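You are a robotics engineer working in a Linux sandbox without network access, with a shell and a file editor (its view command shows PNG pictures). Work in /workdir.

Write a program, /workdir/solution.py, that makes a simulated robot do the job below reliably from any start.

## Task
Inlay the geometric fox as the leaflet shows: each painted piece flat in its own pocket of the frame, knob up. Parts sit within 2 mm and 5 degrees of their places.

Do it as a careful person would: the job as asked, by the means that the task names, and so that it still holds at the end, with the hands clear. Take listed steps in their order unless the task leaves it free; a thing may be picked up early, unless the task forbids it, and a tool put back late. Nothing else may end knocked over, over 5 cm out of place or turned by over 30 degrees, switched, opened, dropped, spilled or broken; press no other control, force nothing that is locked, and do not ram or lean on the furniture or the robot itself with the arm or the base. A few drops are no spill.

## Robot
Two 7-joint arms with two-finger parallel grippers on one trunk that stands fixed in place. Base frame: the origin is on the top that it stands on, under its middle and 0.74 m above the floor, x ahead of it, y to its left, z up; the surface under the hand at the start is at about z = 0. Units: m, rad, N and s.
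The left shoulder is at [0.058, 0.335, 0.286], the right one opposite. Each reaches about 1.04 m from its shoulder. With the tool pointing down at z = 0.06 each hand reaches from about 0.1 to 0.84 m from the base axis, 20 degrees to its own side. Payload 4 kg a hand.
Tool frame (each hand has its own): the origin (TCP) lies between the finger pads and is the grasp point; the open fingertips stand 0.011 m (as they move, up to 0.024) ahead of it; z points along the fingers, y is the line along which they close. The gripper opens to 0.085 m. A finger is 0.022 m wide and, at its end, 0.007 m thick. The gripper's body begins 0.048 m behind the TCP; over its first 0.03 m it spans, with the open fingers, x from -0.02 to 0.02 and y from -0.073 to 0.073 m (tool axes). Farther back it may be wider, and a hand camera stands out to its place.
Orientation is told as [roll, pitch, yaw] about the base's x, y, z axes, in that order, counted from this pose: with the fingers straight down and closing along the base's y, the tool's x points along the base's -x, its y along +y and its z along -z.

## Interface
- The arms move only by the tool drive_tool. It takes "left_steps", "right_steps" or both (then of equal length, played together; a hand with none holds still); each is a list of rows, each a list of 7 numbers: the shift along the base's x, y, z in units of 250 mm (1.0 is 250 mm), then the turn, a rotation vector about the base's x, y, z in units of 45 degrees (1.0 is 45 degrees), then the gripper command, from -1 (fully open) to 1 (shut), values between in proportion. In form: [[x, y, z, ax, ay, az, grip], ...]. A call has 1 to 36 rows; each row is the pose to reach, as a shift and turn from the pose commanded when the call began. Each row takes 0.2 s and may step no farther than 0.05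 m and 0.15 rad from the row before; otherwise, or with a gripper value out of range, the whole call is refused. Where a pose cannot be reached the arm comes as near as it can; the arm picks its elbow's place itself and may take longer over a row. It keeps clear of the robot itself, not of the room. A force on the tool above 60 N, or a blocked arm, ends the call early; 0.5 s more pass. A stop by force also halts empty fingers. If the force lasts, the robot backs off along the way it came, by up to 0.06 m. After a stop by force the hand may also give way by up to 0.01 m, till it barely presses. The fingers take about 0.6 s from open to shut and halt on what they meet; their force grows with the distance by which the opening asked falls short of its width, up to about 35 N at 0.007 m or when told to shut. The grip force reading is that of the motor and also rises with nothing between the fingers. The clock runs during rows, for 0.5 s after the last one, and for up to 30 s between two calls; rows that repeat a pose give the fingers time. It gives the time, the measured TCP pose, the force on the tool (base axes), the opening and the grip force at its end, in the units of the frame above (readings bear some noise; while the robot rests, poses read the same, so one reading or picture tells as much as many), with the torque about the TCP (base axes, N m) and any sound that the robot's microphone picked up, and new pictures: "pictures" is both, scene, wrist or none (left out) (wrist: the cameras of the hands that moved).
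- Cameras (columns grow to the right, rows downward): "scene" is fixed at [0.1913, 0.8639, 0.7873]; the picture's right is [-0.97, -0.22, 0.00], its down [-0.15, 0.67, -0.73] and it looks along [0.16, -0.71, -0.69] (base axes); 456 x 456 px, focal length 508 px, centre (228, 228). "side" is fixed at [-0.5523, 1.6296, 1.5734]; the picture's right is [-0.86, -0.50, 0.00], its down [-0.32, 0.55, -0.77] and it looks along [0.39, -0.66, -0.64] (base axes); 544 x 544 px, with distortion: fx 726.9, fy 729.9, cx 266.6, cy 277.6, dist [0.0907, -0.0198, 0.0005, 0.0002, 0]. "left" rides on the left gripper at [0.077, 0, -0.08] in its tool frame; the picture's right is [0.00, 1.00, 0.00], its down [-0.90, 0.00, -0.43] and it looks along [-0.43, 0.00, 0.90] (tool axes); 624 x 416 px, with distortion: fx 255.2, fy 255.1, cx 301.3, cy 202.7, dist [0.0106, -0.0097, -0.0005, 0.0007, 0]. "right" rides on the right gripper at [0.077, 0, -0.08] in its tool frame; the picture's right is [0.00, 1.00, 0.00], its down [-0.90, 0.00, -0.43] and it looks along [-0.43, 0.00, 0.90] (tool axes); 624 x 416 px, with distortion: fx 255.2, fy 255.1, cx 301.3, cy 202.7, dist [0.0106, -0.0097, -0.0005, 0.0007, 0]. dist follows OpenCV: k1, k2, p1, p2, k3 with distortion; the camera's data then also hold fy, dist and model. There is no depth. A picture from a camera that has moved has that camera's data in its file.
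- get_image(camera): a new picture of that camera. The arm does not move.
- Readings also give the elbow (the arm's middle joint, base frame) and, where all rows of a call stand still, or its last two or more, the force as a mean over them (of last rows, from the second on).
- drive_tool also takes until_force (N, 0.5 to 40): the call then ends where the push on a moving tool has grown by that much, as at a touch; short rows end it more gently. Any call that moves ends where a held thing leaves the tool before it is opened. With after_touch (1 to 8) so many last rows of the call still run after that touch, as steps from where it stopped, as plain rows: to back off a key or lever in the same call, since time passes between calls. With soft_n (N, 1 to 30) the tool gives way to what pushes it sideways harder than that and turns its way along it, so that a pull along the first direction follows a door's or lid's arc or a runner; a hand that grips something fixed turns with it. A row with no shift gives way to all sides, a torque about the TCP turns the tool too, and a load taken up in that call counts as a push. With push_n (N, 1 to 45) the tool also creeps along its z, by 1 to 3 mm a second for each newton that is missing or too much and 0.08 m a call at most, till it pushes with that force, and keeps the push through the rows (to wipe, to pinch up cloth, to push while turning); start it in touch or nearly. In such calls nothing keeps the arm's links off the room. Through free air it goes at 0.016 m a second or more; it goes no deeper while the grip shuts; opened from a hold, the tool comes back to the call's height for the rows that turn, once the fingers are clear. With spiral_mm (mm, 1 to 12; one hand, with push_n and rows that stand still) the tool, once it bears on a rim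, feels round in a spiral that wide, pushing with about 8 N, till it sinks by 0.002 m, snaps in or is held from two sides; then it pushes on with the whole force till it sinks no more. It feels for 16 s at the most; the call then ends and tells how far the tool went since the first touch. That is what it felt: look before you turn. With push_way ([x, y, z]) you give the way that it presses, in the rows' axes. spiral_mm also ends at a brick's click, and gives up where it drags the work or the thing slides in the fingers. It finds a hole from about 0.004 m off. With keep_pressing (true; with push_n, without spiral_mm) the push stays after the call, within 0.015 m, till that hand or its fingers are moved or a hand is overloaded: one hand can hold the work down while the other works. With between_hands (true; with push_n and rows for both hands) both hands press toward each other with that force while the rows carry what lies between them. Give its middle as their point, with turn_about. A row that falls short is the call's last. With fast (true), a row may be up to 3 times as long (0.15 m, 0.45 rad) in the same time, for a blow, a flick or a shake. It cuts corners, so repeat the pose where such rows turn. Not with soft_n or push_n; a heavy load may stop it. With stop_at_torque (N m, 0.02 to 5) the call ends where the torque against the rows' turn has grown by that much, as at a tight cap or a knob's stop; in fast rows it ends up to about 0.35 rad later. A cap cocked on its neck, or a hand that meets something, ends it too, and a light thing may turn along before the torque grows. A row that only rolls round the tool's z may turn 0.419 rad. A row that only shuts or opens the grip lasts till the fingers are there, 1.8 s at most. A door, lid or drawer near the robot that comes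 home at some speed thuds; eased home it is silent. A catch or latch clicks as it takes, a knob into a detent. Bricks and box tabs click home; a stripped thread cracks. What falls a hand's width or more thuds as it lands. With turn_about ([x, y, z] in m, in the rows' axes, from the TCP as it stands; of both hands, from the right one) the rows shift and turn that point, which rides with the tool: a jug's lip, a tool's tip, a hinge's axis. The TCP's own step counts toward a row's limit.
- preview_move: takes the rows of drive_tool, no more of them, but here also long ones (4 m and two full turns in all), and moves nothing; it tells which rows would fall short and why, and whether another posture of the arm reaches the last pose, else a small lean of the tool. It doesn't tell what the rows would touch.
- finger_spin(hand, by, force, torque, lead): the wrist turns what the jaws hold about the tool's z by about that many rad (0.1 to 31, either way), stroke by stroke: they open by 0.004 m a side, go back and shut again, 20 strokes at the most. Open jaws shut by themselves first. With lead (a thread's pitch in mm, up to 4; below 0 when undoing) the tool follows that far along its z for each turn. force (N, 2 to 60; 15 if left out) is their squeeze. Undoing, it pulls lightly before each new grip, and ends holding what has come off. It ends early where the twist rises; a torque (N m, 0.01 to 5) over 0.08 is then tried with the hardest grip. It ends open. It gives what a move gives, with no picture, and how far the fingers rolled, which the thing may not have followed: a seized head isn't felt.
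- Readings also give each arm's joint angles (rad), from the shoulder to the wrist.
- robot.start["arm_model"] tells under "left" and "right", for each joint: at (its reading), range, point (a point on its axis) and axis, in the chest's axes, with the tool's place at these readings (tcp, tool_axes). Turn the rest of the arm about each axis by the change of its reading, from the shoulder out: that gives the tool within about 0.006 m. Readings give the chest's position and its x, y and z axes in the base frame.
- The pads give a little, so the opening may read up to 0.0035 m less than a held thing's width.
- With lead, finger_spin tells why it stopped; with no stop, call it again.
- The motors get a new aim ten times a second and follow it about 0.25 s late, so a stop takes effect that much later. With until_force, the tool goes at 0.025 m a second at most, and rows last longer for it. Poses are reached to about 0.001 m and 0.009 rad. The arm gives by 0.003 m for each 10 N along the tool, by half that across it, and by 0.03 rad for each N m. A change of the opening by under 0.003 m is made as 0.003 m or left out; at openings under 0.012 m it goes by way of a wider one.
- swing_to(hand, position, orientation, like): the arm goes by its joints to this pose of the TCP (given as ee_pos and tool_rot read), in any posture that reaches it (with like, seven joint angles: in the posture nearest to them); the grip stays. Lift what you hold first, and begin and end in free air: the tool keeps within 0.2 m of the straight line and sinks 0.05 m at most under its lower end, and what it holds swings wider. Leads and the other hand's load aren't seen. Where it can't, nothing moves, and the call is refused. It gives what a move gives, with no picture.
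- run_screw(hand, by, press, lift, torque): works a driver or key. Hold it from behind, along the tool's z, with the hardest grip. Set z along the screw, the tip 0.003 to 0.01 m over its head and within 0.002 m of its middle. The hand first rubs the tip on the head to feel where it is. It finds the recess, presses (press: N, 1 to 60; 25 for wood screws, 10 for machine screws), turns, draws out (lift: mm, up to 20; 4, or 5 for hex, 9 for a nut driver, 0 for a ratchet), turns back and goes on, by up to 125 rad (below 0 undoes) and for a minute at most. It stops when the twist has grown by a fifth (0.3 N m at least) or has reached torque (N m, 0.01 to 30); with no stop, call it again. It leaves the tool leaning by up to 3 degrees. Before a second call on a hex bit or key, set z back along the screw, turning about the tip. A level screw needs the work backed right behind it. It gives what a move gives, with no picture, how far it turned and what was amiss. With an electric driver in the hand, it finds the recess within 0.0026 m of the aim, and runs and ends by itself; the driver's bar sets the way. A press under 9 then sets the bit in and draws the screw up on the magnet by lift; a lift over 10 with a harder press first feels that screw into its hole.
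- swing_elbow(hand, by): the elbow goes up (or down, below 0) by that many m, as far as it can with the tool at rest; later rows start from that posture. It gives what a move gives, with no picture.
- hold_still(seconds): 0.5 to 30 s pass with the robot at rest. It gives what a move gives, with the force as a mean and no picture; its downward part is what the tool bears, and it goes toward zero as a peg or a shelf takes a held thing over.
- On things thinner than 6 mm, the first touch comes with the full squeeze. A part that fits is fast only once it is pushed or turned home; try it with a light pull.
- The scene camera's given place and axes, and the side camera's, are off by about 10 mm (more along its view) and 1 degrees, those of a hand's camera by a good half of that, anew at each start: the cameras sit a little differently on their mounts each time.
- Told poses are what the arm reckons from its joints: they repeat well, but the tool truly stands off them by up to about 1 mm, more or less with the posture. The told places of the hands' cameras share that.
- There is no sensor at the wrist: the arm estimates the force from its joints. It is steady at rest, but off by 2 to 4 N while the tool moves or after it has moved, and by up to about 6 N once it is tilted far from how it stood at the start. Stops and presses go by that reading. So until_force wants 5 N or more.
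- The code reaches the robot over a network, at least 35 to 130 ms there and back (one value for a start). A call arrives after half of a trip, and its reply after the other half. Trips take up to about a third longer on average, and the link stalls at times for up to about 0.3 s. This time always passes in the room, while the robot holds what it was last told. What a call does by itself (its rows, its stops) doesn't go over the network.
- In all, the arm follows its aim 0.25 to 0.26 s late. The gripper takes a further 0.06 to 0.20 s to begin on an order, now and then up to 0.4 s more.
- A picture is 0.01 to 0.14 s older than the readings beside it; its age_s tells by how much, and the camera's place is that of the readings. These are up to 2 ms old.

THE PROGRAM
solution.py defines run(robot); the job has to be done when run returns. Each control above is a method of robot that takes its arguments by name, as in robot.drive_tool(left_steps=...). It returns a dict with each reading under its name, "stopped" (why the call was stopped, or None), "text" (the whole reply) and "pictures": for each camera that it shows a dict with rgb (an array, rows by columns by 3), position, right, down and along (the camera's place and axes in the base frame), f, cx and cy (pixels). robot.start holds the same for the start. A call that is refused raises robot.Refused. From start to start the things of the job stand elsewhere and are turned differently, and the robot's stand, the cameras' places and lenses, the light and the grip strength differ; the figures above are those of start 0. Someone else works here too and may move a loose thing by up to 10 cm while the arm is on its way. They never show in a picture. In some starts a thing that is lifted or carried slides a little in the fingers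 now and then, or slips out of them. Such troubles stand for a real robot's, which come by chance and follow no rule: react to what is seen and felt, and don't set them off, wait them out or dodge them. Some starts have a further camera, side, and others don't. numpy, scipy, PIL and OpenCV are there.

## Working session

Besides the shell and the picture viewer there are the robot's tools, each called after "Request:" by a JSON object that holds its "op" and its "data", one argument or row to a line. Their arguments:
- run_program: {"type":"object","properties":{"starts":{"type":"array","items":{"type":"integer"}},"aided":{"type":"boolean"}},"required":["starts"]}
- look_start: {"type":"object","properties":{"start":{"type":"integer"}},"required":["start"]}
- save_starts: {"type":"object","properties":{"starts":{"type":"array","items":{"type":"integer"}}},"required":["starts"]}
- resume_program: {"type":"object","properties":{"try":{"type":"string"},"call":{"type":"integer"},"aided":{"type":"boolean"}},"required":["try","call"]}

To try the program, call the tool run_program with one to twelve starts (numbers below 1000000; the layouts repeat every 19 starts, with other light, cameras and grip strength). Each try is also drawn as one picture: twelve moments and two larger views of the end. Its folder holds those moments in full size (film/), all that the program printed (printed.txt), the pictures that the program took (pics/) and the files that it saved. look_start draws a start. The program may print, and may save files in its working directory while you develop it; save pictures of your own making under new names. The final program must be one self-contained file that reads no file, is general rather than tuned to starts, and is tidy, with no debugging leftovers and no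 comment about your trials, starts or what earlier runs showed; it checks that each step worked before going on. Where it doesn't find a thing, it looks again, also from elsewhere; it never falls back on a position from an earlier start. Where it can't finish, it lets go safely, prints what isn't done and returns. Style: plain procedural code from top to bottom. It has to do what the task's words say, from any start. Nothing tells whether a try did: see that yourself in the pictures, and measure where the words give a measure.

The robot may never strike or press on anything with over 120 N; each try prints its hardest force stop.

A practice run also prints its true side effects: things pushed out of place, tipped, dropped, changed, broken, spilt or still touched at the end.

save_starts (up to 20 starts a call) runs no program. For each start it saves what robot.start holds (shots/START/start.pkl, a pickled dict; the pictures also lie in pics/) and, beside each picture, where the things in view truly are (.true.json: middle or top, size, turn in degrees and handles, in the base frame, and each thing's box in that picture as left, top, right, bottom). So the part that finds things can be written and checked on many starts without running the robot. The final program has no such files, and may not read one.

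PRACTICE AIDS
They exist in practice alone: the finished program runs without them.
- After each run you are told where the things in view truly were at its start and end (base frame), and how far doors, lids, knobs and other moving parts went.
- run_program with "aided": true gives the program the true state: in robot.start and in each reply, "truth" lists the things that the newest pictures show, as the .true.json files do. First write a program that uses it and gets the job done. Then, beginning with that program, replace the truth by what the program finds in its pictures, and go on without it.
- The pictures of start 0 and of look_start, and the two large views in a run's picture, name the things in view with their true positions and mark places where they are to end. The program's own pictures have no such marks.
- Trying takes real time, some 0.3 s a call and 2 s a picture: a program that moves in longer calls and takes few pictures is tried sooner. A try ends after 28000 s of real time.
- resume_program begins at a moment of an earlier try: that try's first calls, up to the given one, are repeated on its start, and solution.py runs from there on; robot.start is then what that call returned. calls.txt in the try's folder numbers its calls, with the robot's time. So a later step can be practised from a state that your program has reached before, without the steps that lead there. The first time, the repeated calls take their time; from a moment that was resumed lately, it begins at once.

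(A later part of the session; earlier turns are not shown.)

Request:
{"op": "run_program", "data": {
  "starts": [100,101,102,103,104,105,106,107,108,109]
}}

```text
start 100: the program ran to its end; ended at 735 s after 376 calls; force stops 0; side effects: none; picture: runs/014_start100/film.png
truly, at the start (base frame, m): fox frame middle [0.352, -0.013, 0.018], turned -90.0 degrees; left ear piece middle [0.307, -0.39, 0.02], turned 115.0 degrees; right ear piece middle [0.246, 0.145, 0.02], turned -72.0 degrees; forehead piece middle [0.465, 0.266, 0.02], turned -126.0 degrees; left eye piece middle [0.401, 0.236, 0.02], turned -82.0 degrees; right eye piece middle [0.459, -0.354, 0.02], turned -137.0 degrees; left cheek piece middle [0.431, -0.263, 0.02], turned -95.0 degrees; right cheek piece middle [0.309, 0.36, 0.02], turned -27.0 degrees; chest piece middle [0.131, -0.17, 0.012], turned -100.0 degrees; left shoulder piece middle [0.446, 0.339, 0.02], turned -31.0 degrees; right shoulder piece middle [0.428, -0.161, 0.02], turned -118.0 degrees; left leg piece middle [0.293, -0.219, 0.02], turned -84.0 degrees; right leg piece middle [0.247, 0.266, 0.02], turned 66.0 degrees; tail piece middle [0.323, -0.297, 0.02], turned -39.0 degrees; tail tip piece middle [0.415, 0.159, 0.02], turned -93.0 degrees; inlay drawing board middle [0.352, -0.013, 0.004], turned -90.0 degrees
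truly, at the end (base frame, m): fox frame middle [0.352, -0.013, 0.018], turned -90.0 degrees; left ear piece middle [0.45, 0.05, 0.034], turned -90.0 degrees; right ear piece middle [0.449, -0.04, 0.034], turned -90.0 degrees; forehead piece middle [0.407, 0.005, 0.034], turned -90.0 degrees; left eye piece middle [0.404, 0.038, 0.034], turned -90.0 degrees; right eye piece middle [0.403, -0.028, 0.034], turned -90.0 degrees; left cheek piece middle [0.387, 0.048, 0.034], turned -90.0 degrees; right cheek piece middle [0.388, -0.037, 0.034], turned -90.0 degrees; chest piece middle [0.318, 0.006, 0.034], turned -90.0 degrees; left shoulder piece middle [0.335, 0.037, 0.034], turned -91.0 degrees; right shoulder piece middle [0.335, -0.026, 0.034], turned -90.0 degrees; left leg piece middle [0.272, 0.037, 0.034], turned -90.0 degrees; right leg piece middle [0.272, -0.024, 0.034], turned -90.0 degrees; tail piece middle [0.264, -0.07, 0.034], turned -90.0 degrees; tail tip piece middle [0.329, -0.082, 0.034], turned -91.0 degrees; folded shirt middle [0.103, -0.745, 0.031], turned -89.0 degrees
The fox is inlaid.

start 101: the program ran to its end; ended at 809 s after 385 calls; force stops 0; side effects: none; picture: runs/014_start101/film.png
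truly, at the start (base frame, m): fox frame middle [0.353, 0.1, 0.018], turned -90.0 degrees; left ear piece middle [0.394, -0.314, 0.012], turned 24.0 degrees; right ear piece middle [0.297, 0.288, 0.02], turned 116.0 degrees; forehead piece middle [0.506, 0.425, 0.02], turned 165.0 degrees; left eye piece middle [0.401, 0.348, 0.02], turned -82.0 degrees; right eye piece middle [0.478, -0.174, 0.02], turned 77.0 degrees; left cheek piece middle [0.263, -0.303, 0.018], turned 104.0 degrees; right cheek piece middle [0.307, 0.472, 0.02], turned -27.0 degrees; chest piece middle [0.12, -0.201, 0.012], turned 174.0 degrees; left shoulder piece middle [0.425, 0.466, 0.02], turned -142.0 degrees; right shoulder piece middle [0.395, -0.062, 0.02], turned 80.0 degrees; left leg piece middle [0.224, -0.069, 0.02], turned 103.0 degrees; right leg piece middle [0.249, 0.377, 0.02], turned -85.0 degrees; tail piece middle [0.325, -0.185, 0.02], turned -39.0 degrees; tail tip piece middle [0.474, 0.279, 0.02], turned -94.0 degrees; inlay drawing board middle [0.353, 0.1, 0.004], turned -90.0 degrees
truly, at the end (base frame, m): fox frame middle [0.353, 0.1, 0.018], turned -90.0 degrees; left ear piece middle [0.45, 0.163, 0.034], turned -90.0 degrees; right ear piece middle [0.449, 0.073, 0.034], turned -90.0 degrees; forehead piece middle [0.408, 0.118, 0.034], turned -90.0 degrees; left eye piece middle [0.404, 0.151, 0.034], turned -89.0 degrees; right eye piece middle [0.404, 0.086, 0.034], turned -90.0 degrees; left cheek piece middle [0.388, 0.16, 0.034], turned -90.0 degrees; right cheek piece middle [0.387, 0.076, 0.034], turned -90.0 degrees; chest piece middle [0.318, 0.118, 0.034], turned -90.0 degrees; left shoulder piece middle [0.335, 0.149, 0.034], turned -90.0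 degrees; right shoulder piece middle [0.336, 0.086, 0.034], turned -90.0 degrees; left leg piece middle [0.273, 0.149, 0.034], turned -90.0 degrees; right leg piece middle [0.273, 0.087, 0.034], turned -90.0 degrees; tail piece middle [0.266, 0.041, 0.034], turned -90.0 degrees; tail tip piece middle [0.33, 0.03, 0.034], turned -90.0 degrees; folded shirt middle [0.103, -0.645, 0.031], turned -89.0 degrees
The fox is inlaid.

start 102: the program ran to its end; ended at 813 s after 377 calls; force stops 0; side effects: none; picture: runs/014_start102/film.png
truly, at the start (base frame, m): fox frame middle [0.353, 0.1, 0.018], turned -90.0 degrees; left ear piece middle [0.384, -0.117, 0.02], turned 115.0 degrees; right ear piece middle [0.245, 0.269, 0.02], turned 137.0 degrees; forehead piece middle [0.464, 0.38, 0.02], turned -126.0 degrees; left eye piece middle [0.337, 0.382, 0.02], turned -85.0 degrees; right eye piece middle [0.462, -0.241, 0.02], turned -136.0 degrees; left cheek piece middle [0.277, -0.143, 0.02], turned 79.0 degrees; right cheek piece middle [0.323, 0.491, 0.02], turned -114.0 degrees; chest piece middle [0.112, -0.226, 0.012], turned 167.0 degrees; left shoulder piece middle [0.445, 0.452, 0.02], turned -31.0 degrees; right shoulder piece middle [0.475, -0.062, 0.02], turned 155.0 degrees; left leg piece middle [0.104, -0.068, 0.012], turned -28.0 degrees; right leg piece middle [0.2, 0.435, 0.02], turned 21.0 degrees; tail piece middle [0.237, -0.308, 0.018], turned 31.0 degrees; tail tip piece middle [0.493, 0.306, 0.02], turned 101.0 degrees; inlay drawing board middle [0.353, 0.1, 0.004], turned -90.0 degrees
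truly, at the end (base frame, m): fox frame middle [0.353, 0.1, 0.018], turned -90.0 degrees; left ear piece middle [0.449, 0.163, 0.034], turned -90.0 degrees; right ear piece middle [0.449, 0.073, 0.034], turned -90.0 degrees; forehead piece middle [0.408, 0.117, 0.034], turned -90.0 degrees; left eye piece middle [0.405, 0.151, 0.034], turned -90.0 degrees; right eye piece middle [0.404, 0.085, 0.034], turned -90.0 degrees; left cheek piece middle [0.387, 0.16, 0.034], turned -90.0 degrees; right cheek piece middle [0.388, 0.076, 0.034], turned -90.0 degrees; chest piece middle [0.318, 0.118, 0.034], turned -90.0 degrees; left shoulder piece middle [0.335, 0.149, 0.034], turned -90.0 degrees; right shoulder piece middle [0.335, 0.087, 0.034], turned -90.0 degrees; left leg piece middle [0.273, 0.149, 0.034], turned -90.0 degrees; right leg piece middle [0.273, 0.088, 0.034], turned -90.0 degrees; tail piece middle [0.266, 0.042, 0.034], turned -90.0 degrees; tail tip piece middle [0.33, 0.03, 0.034], turned -90.0 degrees; folded shirt middle [0.103, -0.645, 0.031], turned -89.0 degrees
The fox is inlaid.

start 103: the program ran to its end; ended at 723 s after 387 calls; force stops 0; side effects: none; picture: runs/014_start103/film.png
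truly, at the start (base frame, m): fox frame middle [0.3, -0.038, 0.018], turned -89.0 degrees; left ear piece middle [0.329, -0.396, 0.02], turned -100.0 degrees; right ear piece middle [0.242, 0.204, 0.02], turned -4.0 degrees; forehead piece middle [0.408, 0.243, 0.02], turned -125.0 degrees; left eye piece middle [0.345, 0.211, 0.02], turned -81.0 degrees; right eye piece middle [0.413, -0.378, 0.02], turned -136.0 degrees; left cheek piece middle [0.384, -0.287, 0.02], turned -94.0 degrees; right cheek piece middle [0.282, 0.318, 0.02], turned -58.0 degrees; chest piece middle [0.184, -0.412, 0.02], turned -173.0 degrees; left shoulder piece middle [0.389, 0.315, 0.02], turned -30.0 degrees; right shoulder piece middle [0.375, -0.2, 0.02], turned 113.0 degrees; left leg piece middle [0.181, -0.236, 0.02], turned -38.0 degrees; right leg piece middle [0.118, 0.183, 0.017], turned -20.0 degrees; tail piece middle [0.214, -0.517, 0.012], turned -92.0 degrees; tail tip piece middle [0.381, 0.121, 0.02], turned -35.0 degrees; leaflet middle [0.583, -0.05, 0.133], turned -90.0 degrees
truly, at the end (base frame, m): fox frame middle [0.3, -0.038, 0.018], turned -89.0 degrees; left ear piece middle [0.396, 0.027, 0.034], turned -89.0 degrees; right ear piece middle [0.397, -0.063, 0.034], turned -89.0 degrees; forehead piece middle [0.356, -0.019, 0.034], turned -90.0 degrees; left eye piece middle [0.35, 0.014, 0.034], turned -89.0 degrees; right eye piece middle [0.351, -0.052, 0.034], turned -90.0 degrees; left cheek piece middle [0.335, 0.023, 0.034], turned -89.0 degrees; right cheek piece middle [0.335, -0.062, 0.034], turned -89.0 degrees; chest piece middle [0.265, -0.02, 0.034], turned -89.0 degrees; left shoulder piece middle [0.282, 0.011, 0.034], turned -90.0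 degrees; right shoulder piece middle [0.283, -0.051, 0.034], turned -89.0 degrees; left leg piece middle [0.22, 0.01, 0.034], turned -89.0 degrees; right leg piece middle [0.22, -0.052, 0.034], turned -89.0 degrees; tail piece middle [0.214, -0.097, 0.034], turned -90.0 degrees; tail tip piece middle [0.278, -0.108, 0.034], turned -89.0 degrees; folded shirt middle [0.053, -0.795, 0.031], turned -89.0 degrees
The fox is inlaid.

start 104: the program ran to its end; ended at 770 s after 384 calls; force stops 0; side effects: none; picture: runs/014_start104/film.png
truly, at the start (base frame, m): fox frame middle [0.352, -0.202, 0.018], turned -91.0 degrees; left ear piece middle [0.347, -0.609, 0.017], turned -12.0 degrees; right ear piece middle [0.238, 0.165, 0.02], turned 7.0 degrees; forehead piece middle [0.438, 0.114, 0.02], turned -103.0 degrees; left eye piece middle [0.405, 0.045, 0.02], turned -83.0 degrees; right eye piece middle [0.454, -0.546, 0.02], turned -138.0 degrees; left cheek piece middle [0.427, -0.454, 0.02], turned -96.0 degrees; right cheek piece middle [0.35, 0.199, 0.019], turned -171.0 degrees; chest piece middle [0.211, -0.604, 0.018], turned -84.0 degrees; left shoulder piece middle [0.462, 0.191, 0.02], turned -146.0 degrees; right shoulder piece middle [0.426, -0.352, 0.02], turned -119.0 degrees; left leg piece middle [0.29, -0.408, 0.02], turned -85.0 degrees; right leg piece middle [0.189, 0.063, 0.019], turned 38.0 degrees; tail piece middle [0.145, -0.461, 0.016], turned -74.0 degrees; tail tip piece middle [0.378, -0.039, 0.02], turned 137.0 degrees; leaflet middle [0.633, -0.2, 0.133], turned -90.0 degrees
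truly, at the end (base frame, m): fox frame middle [0.352, -0.202, 0.018], turned -91.0 degrees; left ear piece middle [0.45, -0.141, 0.034], turned -92.0 degrees; right ear piece middle [0.448, -0.231, 0.034], turned -91.0 degrees; forehead piece middle [0.408, -0.185, 0.034], turned -91.0 degrees; left eye piece middle [0.404, -0.152, 0.034], turned -91.0 degrees; right eye piece middle [0.403, -0.219, 0.034], turned -92.0 degrees; left cheek piece middle [0.388, -0.143, 0.034], turned -92.0 degrees; right cheek piece middle [0.386, -0.228, 0.034], turned -91.0 degrees; chest piece middle [0.318, -0.183, 0.034], turned -92.0 degrees; left shoulder piece middle [0.335, -0.152, 0.034], turned -92.0 degrees; right shoulder piece middle [0.335, -0.215, 0.034], turned -91.0 degrees; left leg piece middle [0.273, -0.152, 0.034], turned -91.0 degrees; right leg piece middle [0.272, -0.213, 0.034], turned -92.0 degrees; tail piece middle [0.264, -0.259, 0.034], turned -91.0 degrees; tail tip piece middle [0.328, -0.272, 0.034], turned -91.0 degrees; folded shirt middle [0.103, -0.945, 0.031], turned -89.0 degrees
The fox is inlaid.

start 105: the program ran to its end; ended at 812 s after 371 calls; force stops 0; side effects: none; picture: runs/014_start105/film.png
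truly, at the start (base frame, m): fox frame middle [0.303, 0.05, 0.018], turned -90.0 degrees; forehead piece middle [0.414, 0.33, 0.02], turned -125.0 degrees; left eye piece middle [0.351, 0.299, 0.02], turned -82.0 degrees; right eye piece middle [0.398, -0.326, 0.02], turned -47.0 degrees; left cheek piece middle [0.08, -0.192, 0.012], turned -82.0 degrees; right cheek piece middle [0.257, 0.422, 0.02], turned -27.0 degrees; chest piece middle [-0.013, -0.229, 0.012], turned 24.0 degrees; left shoulder piece middle [0.456, 0.442, 0.02], turned -95.0 degrees; right shoulder piece middle [0.385, -0.122, 0.02], turned 90.0 degrees; left leg piece middle [0.177, -0.237, 0.02], turned 5.0 degrees; right leg piece middle [0.235, 0.33, 0.02], turned -108.0 degrees; tail piece middle [0.188, -0.382, 0.012], turned -52.0 degrees; tail tip piece middle [0.36, 0.211, 0.02], turned 123.0 degrees; inlay drawing board middle [0.303, 0.05, 0.004], turned -90.0 degrees; leaflet middle [0.58, 0.158, 0.133], turned -89.0 degrees
truly, at the end (base frame, m): fox frame middle [0.303, 0.05, 0.018], turned -90.0 degrees; left ear piece middle [0.399, 0.113, 0.034], turned -90.0 degrees; right ear piece middle [0.4, 0.023, 0.034], turned -90.0 degrees; forehead piece middle [0.358, 0.069, 0.034], turned -90.0 degrees; left eye piece middle [0.354, 0.101, 0.034], turned -90.0 degrees; right eye piece middle [0.354, 0.035, 0.034], turned -90.0 degrees; left cheek piece middle [0.338, 0.11, 0.034], turned -90.0 degrees; right cheek piece middle [0.337, 0.026, 0.034], turned -90.0 degrees; chest piece middle [0.268, 0.068, 0.034], turned -90.0 degrees; left shoulder piece middle [0.286, 0.099, 0.034], turned -90.0 degrees; right shoulder piece middle [0.285, 0.037, 0.034], turned -90.0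 degrees; left leg piece middle [0.223, 0.099, 0.034], turned -90.0 degrees; right leg piece middle [0.223, 0.037, 0.034], turned -90.0 degrees; tail piece middle [0.215, -0.009, 0.034], turned -90.0 degrees; tail tip piece middle [0.28, -0.02, 0.034], turned -90.0 degrees; folded shirt middle [0.053, -0.695, 0.031], turned -89.0 degrees
The fox is inlaid.

start 106: the program ran to its end; ended at 818 s after 413 calls; force stops 0; side effects: none; picture: runs/014_start106/film.png
truly, at the start (base frame, m): fox frame middle [0.353, 0.0, 0.018], turned -90.0 degrees; left ear piece middle [0.318, -0.396, 0.02], turned -142.0 degrees; right ear piece middle [0.192, 0.239, 0.02], turned 3.0 degrees; forehead piece middle [0.534, 0.336, 0.017], turned 98.0 degrees; left eye piece middle [0.463, 0.251, 0.02], turned 81.0 degrees; right eye piece middle [0.481, -0.374, 0.02], turned -42.0 degrees; left cheek piece middle [0.433, -0.25, 0.02], turned -95.0 degrees; right cheek piece middle [0.326, 0.397, 0.02], turned 148.0 degrees; chest piece middle [0.211, -0.398, 0.02], turned 179.0 degrees; left shoulder piece middle [0.426, 0.408, 0.018], turned 81.0 degrees; right shoulder piece middle [0.43, -0.148, 0.02], turned -118.0 degrees; left leg piece middle [0.07, -0.198, 0.012], turned 39.0 degrees; right leg piece middle [0.265, 0.198, 0.02], turned -170.0 degrees; tail piece middle [0.325, -0.285, 0.02], turned -39.0 degrees; tail tip piece middle [0.38, 0.156, 0.02], turned -84.0 degrees; inlay drawing board middle [0.353, 0.0, 0.004], turned -90.0 degrees
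truly, at the end (base frame, m): fox frame middle [0.353, 0.0, 0.018], turned -90.0 degrees; left ear piece middle [0.45, 0.063, 0.034], turned -90.0 degrees; right ear piece middle [0.449, -0.027, 0.034], turned -90.0 degrees; forehead piece middle [0.409, 0.019, 0.034], turned -90.0 degrees; left eye piece middle [0.404, 0.051, 0.034], turned -90.0 degrees; right eye piece middle [0.404, -0.016, 0.034], turned -90.0 degrees; left cheek piece middle [0.387, 0.06, 0.034], turned -90.0 degrees; right cheek piece middle [0.388, -0.025, 0.034], turned -90.0 degrees; chest piece middle [0.318, 0.018, 0.034], turned -89.0 degrees; left shoulder piece middle [0.336, 0.049, 0.034], turned -90.0 degrees; right shoulder piece middle [0.336, -0.013, 0.034], turned -90.0 degrees; left leg piece middle [0.273, 0.049, 0.034], turned -90.0 degrees; right leg piece middle [0.273, -0.013, 0.034], turned -90.0 degrees; tail piece middle [0.265, -0.059, 0.034], turned -90.0 degrees; tail tip piece middle [0.33, -0.07, 0.034], turned -90.0 degrees; folded shirt middle [0.103, -0.745, 0.031], turned -89.0 degrees
The fox is inlaid.

start 107: the program ran to its end; ended at 834 s after 427 calls; force stops 0; side effects: none; picture: runs/014_start107/film.png
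truly, at the start (base frame, m): fox frame middle [0.303, 0.05, 0.018], turned -90.0 degrees; left ear piece middle [-0.049, -0.225, 0.012], turned -144.0 degrees; right ear piece middle [0.254, 0.197, 0.02], turned -102.0 degrees; forehead piece middle [0.414, 0.33, 0.02], turned -126.0 degrees; left eye piece middle [0.351, 0.298, 0.02], turned -82.0 degrees; right eye piece middle [0.396, -0.336, 0.02], turned -57.0 degrees; left cheek piece middle [0.383, -0.2, 0.02], turned -95.0 degrees; right cheek piece middle [0.304, 0.435, 0.02], turned 11.0 degrees; chest piece middle [0.179, -0.36, 0.017], turned 127.0 degrees; left shoulder piece middle [0.402, 0.438, 0.02], turned 76.0 degrees; right shoulder piece middle [0.38, -0.098, 0.02], turned -118.0 degrees; left leg piece middle [0.135, -0.141, 0.019], turned -124.0 degrees; right leg piece middle [0.219, 0.294, 0.02], turned 131.0 degrees; tail piece middle [0.26, -0.165, 0.02], turned -90.0 degrees; tail tip piece middle [0.343, 0.222, 0.02], turned -110.0 degrees; inlay drawing board middle [0.303, 0.05, 0.004], turned -90.0 degrees
truly, at the end (base frame, m): fox frame middle [0.303, 0.05, 0.018], turned -90.0 degrees; left ear piece middle [0.399, 0.113, 0.034], turned -90.0 degrees; right ear piece middle [0.399, 0.022, 0.034], turned -90.0 degrees; forehead piece middle [0.358, 0.068, 0.034], turned -90.0 degrees; left eye piece middle [0.354, 0.101, 0.034], turned -90.0 degrees; right eye piece middle [0.355, 0.035, 0.034], turned -90.0 degrees; left cheek piece middle [0.338, 0.111, 0.034], turned -90.0 degrees; right cheek piece middle [0.337, 0.026, 0.034], turned -90.0 degrees; chest piece middle [0.268, 0.068, 0.034], turned -90.0 degrees; left shoulder piece middle [0.286, 0.099, 0.034], turned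 -90.0 degrees; right shoulder piece middle [0.286, 0.037, 0.034], turned -90.0 degrees; left leg piece middle [0.223, 0.098, 0.034], turned -90.0 degrees; right leg piece middle [0.224, 0.037, 0.034], turned -90.0 degrees; tail piece middle [0.215, -0.008, 0.034], turned -90.0 degrees; tail tip piece middle [0.28, -0.02, 0.034], turned -90.0 degrees; folded shirt middle [0.053, -0.695, 0.031], turned -89.0 degrees
The fox is inlaid.

start 108: the program ran to its end; ended at 766 s after 380 calls; force stops 0; side effects: none; picture: runs/014_start108/film.png
truly, at the start (base frame, m): fox frame middle [0.353, 0.0, 0.018], turned -90.0 degrees; left ear piece middle [0.202, -0.16, 0.02], turned 25.0 degrees; right ear piece middle [0.294, 0.186, 0.02], turned -51.0 degrees; forehead piece middle [0.467, 0.266, 0.02], turned 96.0 degrees; left eye piece middle [0.377, 0.272, 0.02], turned -171.0 degrees; right eye piece middle [0.462, -0.341, 0.02], turned -136.0 degrees; left cheek piece middle [0.184, -0.326, 0.018], turned -166.0 degrees; right cheek piece middle [0.307, 0.372, 0.02], turned -27.0 degrees; chest piece middle [0.416, -0.443, 0.012], turned 109.0 degrees; left shoulder piece middle [0.427, 0.366, 0.02], turned 112.0 degrees; right shoulder piece middle [0.43, -0.148, 0.02], turned -118.0 degrees; left leg piece middle [0.298, -0.158, 0.02], turned 99.0 degrees; right leg piece middle [0.208, 0.304, 0.02], turned 158.0 degrees; tail piece middle [0.325, -0.285, 0.02], turned -39.0 degrees; tail tip piece middle [0.489, 0.209, 0.02], turned -91.0 degrees; inlay drawing board middle [0.353, 0.0, 0.004], turned -90.0 degrees
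truly, at the end (base frame, m): fox frame middle [0.353, 0.0, 0.018], turned -90.0 degrees; left ear piece middle [0.449, 0.063, 0.034], turned -90.0 degrees; right ear piece middle [0.45, -0.027, 0.034], turned -90.0 degrees; forehead piece middle [0.409, 0.018, 0.034], turned -90.0 degrees; left eye piece middle [0.404, 0.051, 0.034], turned -90.0 degrees; right eye piece middle [0.404, -0.015, 0.034], turned -90.0 degrees; left cheek piece middle [0.388, 0.06, 0.034], turned -90.0 degrees; right cheek piece middle [0.388, -0.024, 0.034], turned -90.0 degrees; chest piece middle [0.318, 0.018, 0.034], turned -90.0 degrees; left shoulder piece middle [0.336, 0.049, 0.034], turned -90.0 degrees; right shoulder piece middle [0.336, -0.013, 0.034], turned -90.0 degrees; left leg piece middle [0.273, 0.049, 0.034], turned -90.0 degrees; right leg piece middle [0.273, -0.013, 0.034], turned -91.0 degrees; tail piece middle [0.266, -0.059, 0.034], turned -90.0 degrees; tail tip piece middle [0.331, -0.07, 0.034], turned -90.0 degrees; folded shirt middle [0.103, -0.745, 0.031], turned -89.0 degrees
The fox is inlaid.

start 109: the program ran to its end; ended at 785 s after 405 calls; force stops 0; side effects: none; picture: runs/014_start109/film.png
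truly, at the start (base frame, m): fox frame middle [0.303, 0.05, 0.018], turned -90.0 degrees; left ear piece middle [0.276, -0.362, 0.016], turned -45.0 degrees; right ear piece middle [0.21, 0.22, 0.02], turned 40.0 degrees; forehead piece middle [0.439, 0.308, 0.02], turned -12.0 degrees; left eye piece middle [0.351, 0.298, 0.02], turned -82.0 degrees; right eye piece middle [0.412, -0.291, 0.02], turned -136.0 degrees; left cheek piece middle [0.383, -0.2, 0.02], turned -95.0 degrees; right cheek piece middle [0.269, 0.419, 0.02], turned 177.0 degrees; chest piece middle [-0.012, -0.154, 0.012], turned 83.0 degrees; left shoulder piece middle [0.431, 0.408, 0.02], turned 164.0 degrees; right shoulder piece middle [0.38, -0.098, 0.02], turned -118.0 degrees; left leg piece middle [0.173, -0.122, 0.02], turned -115.0 degrees; right leg piece middle [0.172, 0.357, 0.02], turned 39.0 degrees; tail piece middle [0.275, -0.235, 0.02], turned -39.0 degrees; tail tip piece middle [0.417, 0.219, 0.02], turned -71.0 degrees; leaflet middle [0.585, 0.037, 0.133], turned -90.0 degrees
truly, at the end (base frame, m): fox frame middle [0.303, 0.05, 0.018], turned -90.0 degrees; left ear piece middle [0.399, 0.113, 0.034], turned -90.0 degrees; right ear piece middle [0.399, 0.023, 0.034], turned -90.0 degrees; forehead piece middle [0.359, 0.068, 0.034], turned -90.0 degrees; left eye piece middle [0.354, 0.101, 0.034], turned -90.0 degrees; right eye piece middle [0.355, 0.035, 0.034], turned -90.0 degrees; left cheek piece middle [0.338, 0.11, 0.034], turned -90.0 degrees; right cheek piece middle [0.338, 0.026, 0.034], turned -90.0 degrees; chest piece middle [0.268, 0.068, 0.034], turned -90.0 degrees; left shoulder piece middle [0.286, 0.099, 0.034], turned -90.0 degrees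; right shoulder piece middle [0.286, 0.036, 0.034], turned -90.0 degrees; left leg piece middle [0.223, 0.099, 0.034], turned -90.0 degrees; right leg piece middle [0.223, 0.038, 0.034], turned -90.0 degrees; tail piece middle [0.216, -0.009, 0.034], turned -90.0 degrees; tail tip piece middle [0.28, -0.02, 0.034], turned -90.0 degrees; folded shirt middle [0.053, -0.695, 0.031], turned -89.0 degrees
The fox is inlaid.
```

```bash
cd /workdir && ls runs/014_start107 runs/014_start107/pics | head -20; head -12 runs/014_start107/calls.txt | cut -c1-250; grep -c . runs/014_*/calls.txt; grep -iE 'left the tool|thud|stopped|refus' runs/014_*/calls.txt | cut -c1-260 | head -40; ls runs/014_start107/pics | tail -4
```

```text
runs/014_start107:
calls.txt
film
film.png
pics
printed.txt
solution.py

runs/014_start107/pics:
000_left.json
000_left.png
000_right.json
000_right.png
000_scene.json
000_scene.png
000_side.json
000_side.png
004_right.json
004_right.png
006_right.json
1 6.2 s swing_to
2 7.4 s swing_to
3 7.5 s get_image
4 9.5 s swing_to
5 9.6 s get_image
6 24.7 s swing_to
7 24.8 s get_image
8 29.2 s swing_to
9 29.2 s get_image
10 36.8 s swing_to
11 36.9 s get_image
12 43.8 s swing_to
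runs/014_start100/calls.txt:376
runs/014_start101/calls.txt:385
runs/014_start102/calls.txt:376
runs/014_start103/calls.txt:386
runs/014_start104/calls.txt:384
runs/014_start105/calls.txt:370
runs/014_start106/calls.txt:413
runs/014_start107/calls.txt:422
runs/014_start108/calls.txt:380
runs/014_start109/calls.txt:405
469_right.json
469_right.png
471_right.json
471_right.png
```

Request:
{"op": "run_program", "data": {
  "starts": [110,111,112,113,114,115,116,117,118]
}}

```text
start 110: the program ran to its end; ended at 736 s after 374 calls; force stops 0; side effects: none; picture: runs/015_start110/film.png
truly, at the start (base frame, m): fox frame middle [0.303, -0.05, 0.018], turned -90.0 degrees; left ear piece middle [0.295, -0.435, 0.02], turned 78.0 degrees; right ear piece middle [0.174, 0.125, 0.02], turned -72.0 degrees; forehead piece middle [0.414, 0.23, 0.02], turned -126.0 degrees; left eye piece middle [0.351, 0.198, 0.02], turned -82.0 degrees; right eye piece middle [0.415, -0.44, 0.02], turned -111.0 degrees; left cheek piece middle [0.383, -0.3, 0.02], turned -95.0 degrees; right cheek piece middle [0.257, 0.322, 0.02], turned -27.0 degrees; chest piece middle [-0.004, -0.252, 0.012], turned -92.0 degrees; left shoulder piece middle [0.471, 0.351, 0.018], turned 174.0 degrees; right shoulder piece middle [0.38, -0.198, 0.02], turned -118.0 degrees; left leg piece middle [0.055, -0.16, 0.012], turned 51.0 degrees; right leg piece middle [0.235, 0.23, 0.02], turned -108.0 degrees; tail piece middle [0.171, -0.393, 0.02], turned 89.0 degrees; tail tip piece middle [0.437, 0.113, 0.02], turned -154.0 degrees; leaflet middle [0.582, -0.065, 0.133], turned -91.0 degrees
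truly, at the end (base frame, m): fox frame middle [0.303, -0.05, 0.018], turned -90.0 degrees; left ear piece middle [0.4, 0.013, 0.034], turned -90.0 degrees; right ear piece middle [0.399, -0.078, 0.034], turned -90.0 degrees; forehead piece middle [0.358, -0.032, 0.034], turned -90.0 degrees; left eye piece middle [0.354, 0.001, 0.034], turned -90.0 degrees; right eye piece middle [0.355, -0.065, 0.034], turned -90.0 degrees; left cheek piece middle [0.337, 0.01, 0.034], turned -90.0 degrees; right cheek piece middle [0.338, -0.074, 0.034], turned -91.0 degrees; chest piece middle [0.269, -0.032, 0.034], turned -90.0 degrees; left shoulder piece middle [0.286, -0.001, 0.034], turned -90.0 degrees; right shoulder piece middle [0.286, -0.063, 0.034], turned -90.0 degrees; left leg piece middle [0.223, -0.001, 0.034], turned -90.0 degrees; right leg piece middle [0.224, -0.063, 0.034], turned -90.0 degrees; tail piece middle [0.216, -0.109, 0.034], turned -90.0 degrees; tail tip piece middle [0.28, -0.12, 0.034], turned -90.0 degrees; folded shirt middle [0.053, -0.795, 0.031], turned -89.0 degrees
The fox is inlaid.

start 111: the program ran to its end; ended at 769 s after 382 calls; force stops 0; side effects: none; picture: runs/015_start111/film.png
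truly, at the start (base frame, m): fox frame middle [0.353, -0.1, 0.018], turned -90.0 degrees; left ear piece middle [0.346, -0.545, 0.012], turned -135.0 degrees; right ear piece middle [0.177, 0.075, 0.012], turned -121.0 degrees; forehead piece middle [0.464, 0.18, 0.02], turned -126.0 degrees; left eye piece middle [0.401, 0.148, 0.02], turned -82.0 degrees; right eye piece middle [0.461, -0.492, 0.02], turned 6.0 degrees; left cheek piece middle [0.318, -0.446, 0.02], turned -165.0 degrees; right cheek piece middle [0.313, 0.311, 0.016], turned -18.0 degrees; chest piece middle [0.113, -0.228, 0.012], turned 148.0 degrees; left shoulder piece middle [0.406, 0.304, 0.018], turned 175.0 degrees; right shoulder piece middle [0.41, -0.259, 0.02], turned 106.0 degrees; left leg piece middle [0.235, -0.316, 0.02], turned -103.0 degrees; right leg piece middle [0.21, 0.233, 0.02], turned -22.0 degrees; tail piece middle [0.181, -0.466, 0.018], turned -165.0 degrees; tail tip piece middle [0.416, 0.057, 0.02], turned 133.0 degrees; leaflet middle [0.631, -0.07, 0.133], turned -89.0 degrees
truly, at the end (base frame, m): fox frame middle [0.353, -0.1, 0.018], turned -90.0 degrees; left ear piece middle [0.45, -0.037, 0.034], turned -90.0 degrees; right ear piece middle [0.449, -0.127, 0.034], turned -89.0 degrees; forehead piece middle [0.408, -0.082, 0.034], turned -90.0 degrees; left eye piece middle [0.404, -0.049, 0.034], turned -89.0 degrees; right eye piece middle [0.404, -0.115, 0.034], turned -90.0 degrees; left cheek piece middle [0.388, -0.039, 0.034], turned -90.0 degrees; right cheek piece middle [0.387, -0.124, 0.034], turned -90.0 degrees; chest piece middle [0.319, -0.082, 0.034], turned -89.0 degrees; left shoulder piece middle [0.336, -0.051, 0.034],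 turned -90.0 degrees; right shoulder piece middle [0.335, -0.114, 0.034], turned -90.0 degrees; left leg piece middle [0.273, -0.051, 0.034], turned -90.0 degrees; right leg piece middle [0.273, -0.112, 0.034], turned -90.0 degrees; tail piece middle [0.266, -0.158, 0.034], turned -90.0 degrees; tail tip piece middle [0.33, -0.17, 0.034], turned -91.0 degrees; folded shirt middle [0.103, -0.845, 0.031], turned -89.0 degrees
The fox is inlaid.

start 112: the program ran to its end; ended at 751 s after 388 calls; force stops 0; side effects: none; picture: runs/015_start112/film.png
truly, at the start (base frame, m): fox frame middle [0.353, 0.0, 0.018], turned -90.0 degrees; left ear piece middle [0.234, -0.47, 0.012], turned -180.0 degrees; right ear piece middle [0.285, 0.192, 0.02], turned 177.0 degrees; forehead piece middle [0.325, 0.287, 0.02], turned 11.0 degrees; left eye piece middle [0.401, 0.278, 0.02], turned -87.0 degrees; right eye piece middle [0.462, -0.341, 0.02], turned -136.0 degrees; left cheek piece middle [0.434, -0.25, 0.02], turned -95.0 degrees; right cheek piece middle [0.33, 0.385, 0.02], turned 16.0 degrees; chest piece middle [0.026, -0.096, 0.012], turned 120.0 degrees; left shoulder piece middle [0.509, 0.27, 0.02], turned -17.0 degrees; right shoulder piece middle [0.484, -0.157, 0.02], turned 72.0 degrees; left leg piece middle [0.272, -0.191, 0.02], turned -170.0 degrees; right leg piece middle [0.192, 0.3, 0.02], turned 122.0 degrees; tail piece middle [0.3, -0.332, 0.02], turned -128.0 degrees; tail tip piece middle [0.372, 0.159, 0.02], turned 17.0 degrees; inlay drawing board middle [0.353, 0.0, 0.004], turned -90.0 degrees
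truly, at the end (base frame, m): fox frame middle [0.353, 0.0, 0.018], turned -90.0 degrees; left ear piece middle [0.449, 0.063, 0.034], turned -89.0 degrees; right ear piece middle [0.45, -0.027, 0.034], turned -90.0 degrees; forehead piece middle [0.408, 0.019, 0.034], turned -90.0 degrees; left eye piece middle [0.405, 0.051, 0.034], turned -91.0 degrees; right eye piece middle [0.404, -0.014, 0.034], turned -90.0 degrees; left cheek piece middle [0.388, 0.061, 0.034], turned -90.0 degrees; right cheek piece middle [0.387, -0.025, 0.034], turned -90.0 degrees; chest piece middle [0.318, 0.018, 0.034], turned -90.0 degrees; left shoulder piece middle [0.336, 0.049, 0.034], turned -89.0 degrees; right shoulder piece middle [0.336, -0.013, 0.034], turned -89.0 degrees; left leg piece middle [0.273, 0.048, 0.034], turned -90.0 degrees; right leg piece middle [0.273, -0.013, 0.034], turned -90.0 degrees; tail piece middle [0.266, -0.059, 0.034], turned -90.0 degrees; tail tip piece middle [0.33, -0.07, 0.034], turned -91.0 degrees; folded shirt middle [0.103, -0.745, 0.031], turned -89.0 degrees
The fox is inlaid.

start 113: the program ran to its end; ended at 817 s after 388 calls; force stops 0; side effects: none; picture: runs/015_start113/film.png
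truly, at the start (base frame, m): fox frame middle [0.353, 0.0, 0.018], turned -90.0 degrees; left ear piece middle [0.209, -0.383, 0.02], turned 166.0 degrees; right ear piece middle [0.192, 0.21, 0.02], turned 5.0 degrees; forehead piece middle [0.464, 0.28, 0.02], turned -126.0 degrees; left eye piece middle [0.367, 0.283, 0.02], turned 100.0 degrees; right eye piece middle [0.466, -0.403, 0.019], turned 145.0 degrees; left cheek piece middle [0.433, -0.25, 0.02], turned -95.0 degrees; right cheek piece middle [0.316, 0.401, 0.02], turned -67.0 degrees; chest piece middle [0.048, -0.204, 0.012], turned 117.0 degrees; left shoulder piece middle [0.522, 0.357, 0.018], turned -178.0 degrees; right shoulder piece middle [0.419, -0.161, 0.02], turned -17.0 degrees; right leg piece middle [0.253, 0.303, 0.02], turned -93.0 degrees; tail piece middle [0.293, -0.299, 0.02], turned 86.0 degrees; tail tip piece middle [0.487, 0.163, 0.02], turned -154.0 degrees; leaflet middle [0.635, -0.02, 0.133], turned -90.0 degrees; inlay drawing board middle [0.353, 0.0, 0.004], turned -90.0 degrees
truly, at the end (base frame, m): fox frame middle [0.353, 0.0, 0.018], turned -90.0 degrees; left ear piece middle [0.449, 0.063, 0.034], turned -90.0 degrees; right ear piece middle [0.45, -0.028, 0.034], turned -90.0 degrees; forehead piece middle [0.408, 0.018, 0.034], turned -90.0 degrees; left eye piece middle [0.404, 0.051, 0.034], turned -90.0 degrees; right eye piece middle [0.404, -0.016, 0.034], turned -90.0 degrees; left cheek piece middle [0.388, 0.06, 0.034], turned -90.0 degrees; right cheek piece middle [0.389, -0.024, 0.034], turned -90.0 degrees; chest piece middle [0.318, 0.018, 0.034], turned -90.0 degrees; left shoulder piece middle [0.336, 0.049, 0.034], turned -90.0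 degrees; right shoulder piece middle [0.336, -0.013, 0.034], turned -90.0 degrees; left leg piece middle [0.273, 0.049, 0.034], turned -90.0 degrees; right leg piece middle [0.273, -0.013, 0.034], turned -90.0 degrees; tail piece middle [0.265, -0.059, 0.034], turned -90.0 degrees; tail tip piece middle [0.33, -0.07, 0.034], turned -90.0 degrees; folded shirt middle [0.103, -0.745, 0.031], turned -89.0 degrees
The fox is inlaid.

start 114: the program ran to its end; ended at 804 s after 386 calls; force stops 0; side effects: none; picture: runs/015_start114/film.png
truly, at the start (base frame, m): fox frame middle [0.356, 0.086, 0.018], turned -90.0 degrees; left ear piece middle [0.375, -0.298, 0.02], turned -35.0 degrees; right ear piece middle [0.203, 0.259, 0.02], turned 78.0 degrees; forehead piece middle [0.464, 0.366, 0.02], turned -125.0 degrees; left eye piece middle [0.401, 0.335, 0.02], turned -81.0 degrees; right eye piece middle [0.468, -0.254, 0.02], turned -136.0 degrees; left cheek piece middle [0.261, -0.27, 0.02], turned -18.0 degrees; right cheek piece middle [0.374, 0.485, 0.019], turned 87.0 degrees; chest piece middle [0.102, -0.241, 0.012], turned 88.0 degrees; left shoulder piece middle [0.498, 0.454, 0.02], turned -46.0 degrees; right shoulder piece middle [0.434, -0.068, 0.02], turned 95.0 degrees; left leg piece middle [0.12, -0.079, 0.012], turned 0.0 degrees; right leg piece middle [0.263, 0.42, 0.02], turned -92.0 degrees; tail piece middle [0.287, -0.104, 0.02], turned 51.0 degrees; tail tip piece middle [0.419, 0.247, 0.02], turned 155.0 degrees; inlay drawing board middle [0.356, 0.086, 0.004], turned -90.0 degrees
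truly, at the end (base frame, m): fox frame middle [0.356, 0.086, 0.018], turned -90.0 degrees; left ear piece middle [0.451, 0.15, 0.034], turned -90.0 degrees; right ear piece middle [0.452, 0.06, 0.034], turned -90.0 degrees; forehead piece middle [0.41, 0.105, 0.034], turned -90.0 degrees; left eye piece middle [0.406, 0.137, 0.034], turned -89.0 degrees; right eye piece middle [0.407, 0.071, 0.034], turned -89.0 degrees; left cheek piece middle [0.39, 0.146, 0.034], turned -89.0 degrees; right cheek piece middle [0.391, 0.061, 0.034], turned -90.0 degrees; chest piece middle [0.32, 0.104, 0.034], turned -89.0 degrees; left shoulder piece middle [0.338, 0.135, 0.034], turned -90.0 degrees; right shoulder piece middle [0.338, 0.072, 0.034], turned -90.0 degrees; left leg piece middle [0.276, 0.134, 0.034], turned -89.0 degrees; right leg piece middle [0.275, 0.073, 0.034], turned -90.0 degrees; tail piece middle [0.269, 0.027, 0.034], turned -90.0 degrees; tail tip piece middle [0.333, 0.015, 0.034], turned -89.0 degrees; folded shirt middle [0.103, -0.645, 0.031], turned -89.0 degrees
The fox is inlaid.

start 115: the program ran to its end; ended at 733 s after 379 calls; force stops 0; side effects: none; picture: runs/015_start115/film.png
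truly, at the start (base frame, m): fox frame middle [0.353, -0.1, 0.018], turned -90.0 degrees; left ear piece middle [0.43, -0.554, 0.012], turned 63.0 degrees; right ear piece middle [0.18, 0.138, 0.017], turned 172.0 degrees; forehead piece middle [0.464, 0.18, 0.02], turned -126.0 degrees; left eye piece middle [0.401, 0.148, 0.02], turned -82.0 degrees; right eye piece middle [0.462, -0.441, 0.02], turned -136.0 degrees; left cheek piece middle [0.433, -0.35, 0.02], turned -95.0 degrees; right cheek piece middle [0.357, 0.278, 0.02], turned 4.0 degrees; chest piece middle [0.183, -0.514, 0.015], turned 39.0 degrees; left shoulder piece middle [0.445, 0.252, 0.02], turned -31.0 degrees; right shoulder piece middle [0.398, -0.26, 0.02], turned -174.0 degrees; left leg piece middle [0.152, -0.263, 0.012], turned 176.0 degrees; right leg piece middle [0.303, 0.17, 0.02], turned 159.0 degrees; tail piece middle [0.296, -0.49, 0.02], turned 129.0 degrees; tail tip piece middle [0.474, 0.053, 0.02], turned -89.0 degrees; leaflet middle [0.633, -0.1, 0.133], turned -90.0 degrees
truly, at the end (base frame, m): fox frame middle [0.353, -0.1, 0.018], turned -90.0 degrees; left ear piece middle [0.449, -0.037, 0.034], turned -90.0 degrees; right ear piece middle [0.449, -0.127, 0.034], turned -90.0 degrees; forehead piece middle [0.408, -0.082, 0.034], turned -90.0 degrees; left eye piece middle [0.404, -0.049, 0.034], turned -90.0 degrees; right eye piece middle [0.404, -0.115, 0.034], turned -90.0 degrees; left cheek piece middle [0.387, -0.04, 0.034], turned -90.0 degrees; right cheek piece middle [0.387, -0.124, 0.034], turned -90.0 degrees; chest piece middle [0.318, -0.082, 0.034], turned -90.0 degrees; left shoulder piece middle [0.336, -0.05, 0.034], turned -90.0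 degrees; right shoulder piece middle [0.336, -0.114, 0.034], turned -90.0 degrees; left leg piece middle [0.273, -0.051, 0.034], turned -90.0 degrees; right leg piece middle [0.274, -0.112, 0.034], turned -90.0 degrees; tail piece middle [0.265, -0.159, 0.034], turned -90.0 degrees; tail tip piece middle [0.33, -0.17, 0.034], turned -90.0 degrees; folded shirt middle [0.103, -0.845, 0.031], turned -89.0 degrees
The fox is inlaid.

start 116: the program ran to its end; ended at 842 s after 434 calls; force stops 0; side effects: none; picture: runs/015_start116/film.png
truly, at the start (base frame, m): fox frame middle [0.353, -0.1, 0.018], turned -90.0 degrees; left ear piece middle [0.326, -0.566, 0.012], turned 84.0 degrees; right ear piece middle [0.301, 0.07, 0.02], turned 116.0 degrees; forehead piece middle [0.464, 0.18, 0.02], turned -125.0 degrees; left eye piece middle [0.318, 0.169, 0.02], turned 105.0 degrees; right eye piece middle [0.477, -0.469, 0.02], turned -95.0 degrees; left cheek piece middle [0.434, -0.35, 0.02], turned -95.0 degrees; right cheek piece middle [0.307, 0.272, 0.02], turned -27.0 degrees; chest piece middle [0.186, -0.461, 0.019], turned -63.0 degrees; left shoulder piece middle [0.444, 0.281, 0.02], turned 21.0 degrees; right shoulder piece middle [0.43, -0.248, 0.02], turned -118.0 degrees; left leg piece middle [0.234, -0.307, 0.02], turned 71.0 degrees; right leg piece middle [0.189, 0.123, 0.019], turned 19.0 degrees; tail piece middle [0.346, -0.4, 0.02], turned -161.0 degrees; tail tip piece middle [0.387, 0.055, 0.02], turned -36.0 degrees; leaflet middle [0.632, -0.11, 0.133], turned -90.0 degrees
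truly, at the end (base frame, m): fox frame middle [0.353, -0.1, 0.018], turned -90.0 degrees; left ear piece middle [0.45, -0.037, 0.034], turned -90.0 degrees; right ear piece middle [0.449, -0.127, 0.034], turned -90.0 degrees; forehead piece middle [0.409, -0.081, 0.034], turned -90.0 degrees; left eye piece middle [0.404, -0.049, 0.034], turned -90.0 degrees; right eye piece middle [0.404, -0.115, 0.034], turned -90.0 degrees; left cheek piece middle [0.388, -0.04, 0.034], turned -90.0 degrees; right cheek piece middle [0.388, -0.125, 0.034], turned -90.0 degrees; chest piece middle [0.318, -0.082, 0.034], turned -90.0 degrees; left shoulder piece middle [0.336, -0.05, 0.034], turned -90.0 degrees; right shoulder piece middle [0.336, -0.113, 0.034], turned -90.0 degrees; left leg piece middle [0.273, -0.051, 0.034], turned -90.0 degrees; right leg piece middle [0.273, -0.112, 0.034], turned -90.0 degrees; tail piece middle [0.266, -0.159, 0.034], turned -90.0 degrees; tail tip piece middle [0.33, -0.17, 0.034], turned -90.0 degrees; folded shirt middle [0.103, -0.845, 0.031], turned -89.0 degrees
The fox is inlaid.

start 117: the program ran to its end; ended at 761 s after 375 calls; force stops 0; side effects: none; picture: runs/015_start117/film.png
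truly, at the start (base frame, m): fox frame middle [0.353, 0.0, 0.018], turned -90.0 degrees; left ear piece middle [0.093, -0.194, 0.012], turned 88.0 degrees; right ear piece middle [0.181, 0.216, 0.017], turned -6.0 degrees; forehead piece middle [0.502, 0.31, 0.02], turned -57.0 degrees; left eye piece middle [0.401, 0.249, 0.02], turned -82.0 degrees; right eye piece middle [0.462, -0.341, 0.02], turned -136.0 degrees; left cheek piece middle [0.427, -0.239, 0.02], turned 75.0 degrees; right cheek piece middle [0.32, 0.381, 0.02], turned -10.0 degrees; chest piece middle [0.38, -0.455, 0.012], turned -18.0 degrees; left shoulder piece middle [0.406, 0.377, 0.02], turned 130.0 degrees; right shoulder piece middle [0.43, -0.148, 0.02], turned -118.0 degrees; left leg piece middle [0.168, -0.363, 0.017], turned -156.0 degrees; right leg piece middle [0.285, 0.28, 0.02], turned -108.0 degrees; tail piece middle [0.256, -0.229, 0.02], turned -13.0 degrees; tail tip piece middle [0.402, 0.164, 0.02], turned 133.0 degrees; inlay drawing board middle [0.353, 0.0, 0.004], turned -90.0 degrees
truly, at the end (base frame, m): fox frame middle [0.353, 0.0, 0.018], turned -90.0 degrees; left ear piece middle [0.449, 0.064, 0.034], turned -90.0 degrees; right ear piece middle [0.449, -0.028, 0.034], turned -90.0 degrees; forehead piece middle [0.408, 0.018, 0.034], turned -90.0 degrees; left eye piece middle [0.404, 0.051, 0.034], turned -89.0 degrees; right eye piece middle [0.404, -0.015, 0.034], turned -90.0 degrees; left cheek piece middle [0.388, 0.06, 0.034], turned -90.0 degrees; right cheek piece middle [0.387, -0.024, 0.034], turned -90.0 degrees; chest piece middle [0.318, 0.018, 0.034], turned -90.0 degrees; left shoulder piece middle [0.336, 0.049, 0.034], turned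 -90.0 degrees; right shoulder piece middle [0.336, -0.013, 0.034], turned -90.0 degrees; left leg piece middle [0.273, 0.049, 0.034], turned -90.0 degrees; right leg piece middle [0.273, -0.013, 0.034], turned -90.0 degrees; tail piece middle [0.266, -0.058, 0.034], turned -90.0 degrees; tail tip piece middle [0.33, -0.07, 0.034], turned -90.0 degrees; folded shirt middle [0.103, -0.745, 0.031], turned -89.0 degrees
The fox is inlaid.

start 118: the program ran to its end; ended at 787 s after 385 calls; force stops 0; side effects: none; picture: runs/015_start118/film.png
truly, at the start (base frame, m): fox frame middle [0.356, 0.095, 0.018], turned -90.0 degrees; left ear piece middle [0.381, -0.263, 0.02], turned -101.0 degrees; right ear piece middle [0.227, 0.277, 0.02], turned -71.0 degrees; forehead piece middle [0.467, 0.375, 0.02], turned -126.0 degrees; left eye piece middle [0.404, 0.344, 0.02], turned -82.0 degrees; right eye piece middle [0.46, -0.261, 0.02], turned 177.0 degrees; left cheek piece middle [0.211, -0.335, 0.012], turned 7.0 degrees; right cheek piece middle [0.349, 0.5, 0.018], turned -154.0 degrees; chest piece middle [0.118, -0.162, 0.012], turned -111.0 degrees; left shoulder piece middle [0.452, 0.496, 0.019], turned -10.0 degrees; right shoulder piece middle [0.47, -0.074, 0.02], turned -115.0 degrees; left leg piece middle [0.278, -0.076, 0.02], turned -108.0 degrees; right leg piece middle [0.238, 0.424, 0.02], turned 128.0 degrees; tail piece middle [0.253, -0.215, 0.02], turned -117.0 degrees; tail tip piece middle [0.49, 0.259, 0.02], turned -154.0 degrees; inlay drawing board middle [0.356, 0.095, 0.004], turned -90.0 degrees
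truly, at the end (base frame, m): fox frame middle [0.356, 0.095, 0.018], turned -90.0 degrees; left ear piece middle [0.453, 0.159, 0.034], turned -90.0 degrees; right ear piece middle [0.453, 0.069, 0.034], turned -90.0 degrees; forehead piece middle [0.411, 0.113, 0.034], turned -90.0 degrees; left eye piece middle [0.407, 0.146, 0.034], turned -90.0 degrees; right eye piece middle [0.407, 0.08, 0.034], turned -90.0 degrees; left cheek piece middle [0.392, 0.155, 0.034], turned -90.0 degrees; right cheek piece middle [0.391, 0.071, 0.034], turned -90.0 degrees; chest piece middle [0.321, 0.113, 0.034], turned -90.0 degrees; left shoulder piece middle [0.339, 0.145, 0.034], turned -90.0 degrees; right shoulder piece middle [0.339, 0.082, 0.034], turned -90.0 degrees; left leg piece middle [0.277, 0.143, 0.034], turned -90.0 degrees; right leg piece middle [0.276, 0.082, 0.034], turned -90.0 degrees; tail piece middle [0.269, 0.037, 0.034], turned -90.0 degrees; tail tip piece middle [0.333, 0.025, 0.034], turned -90.0 degrees; folded shirt middle [0.103, -0.645, 0.031], turned -89.0 degrees
The fox is inlaid.
```

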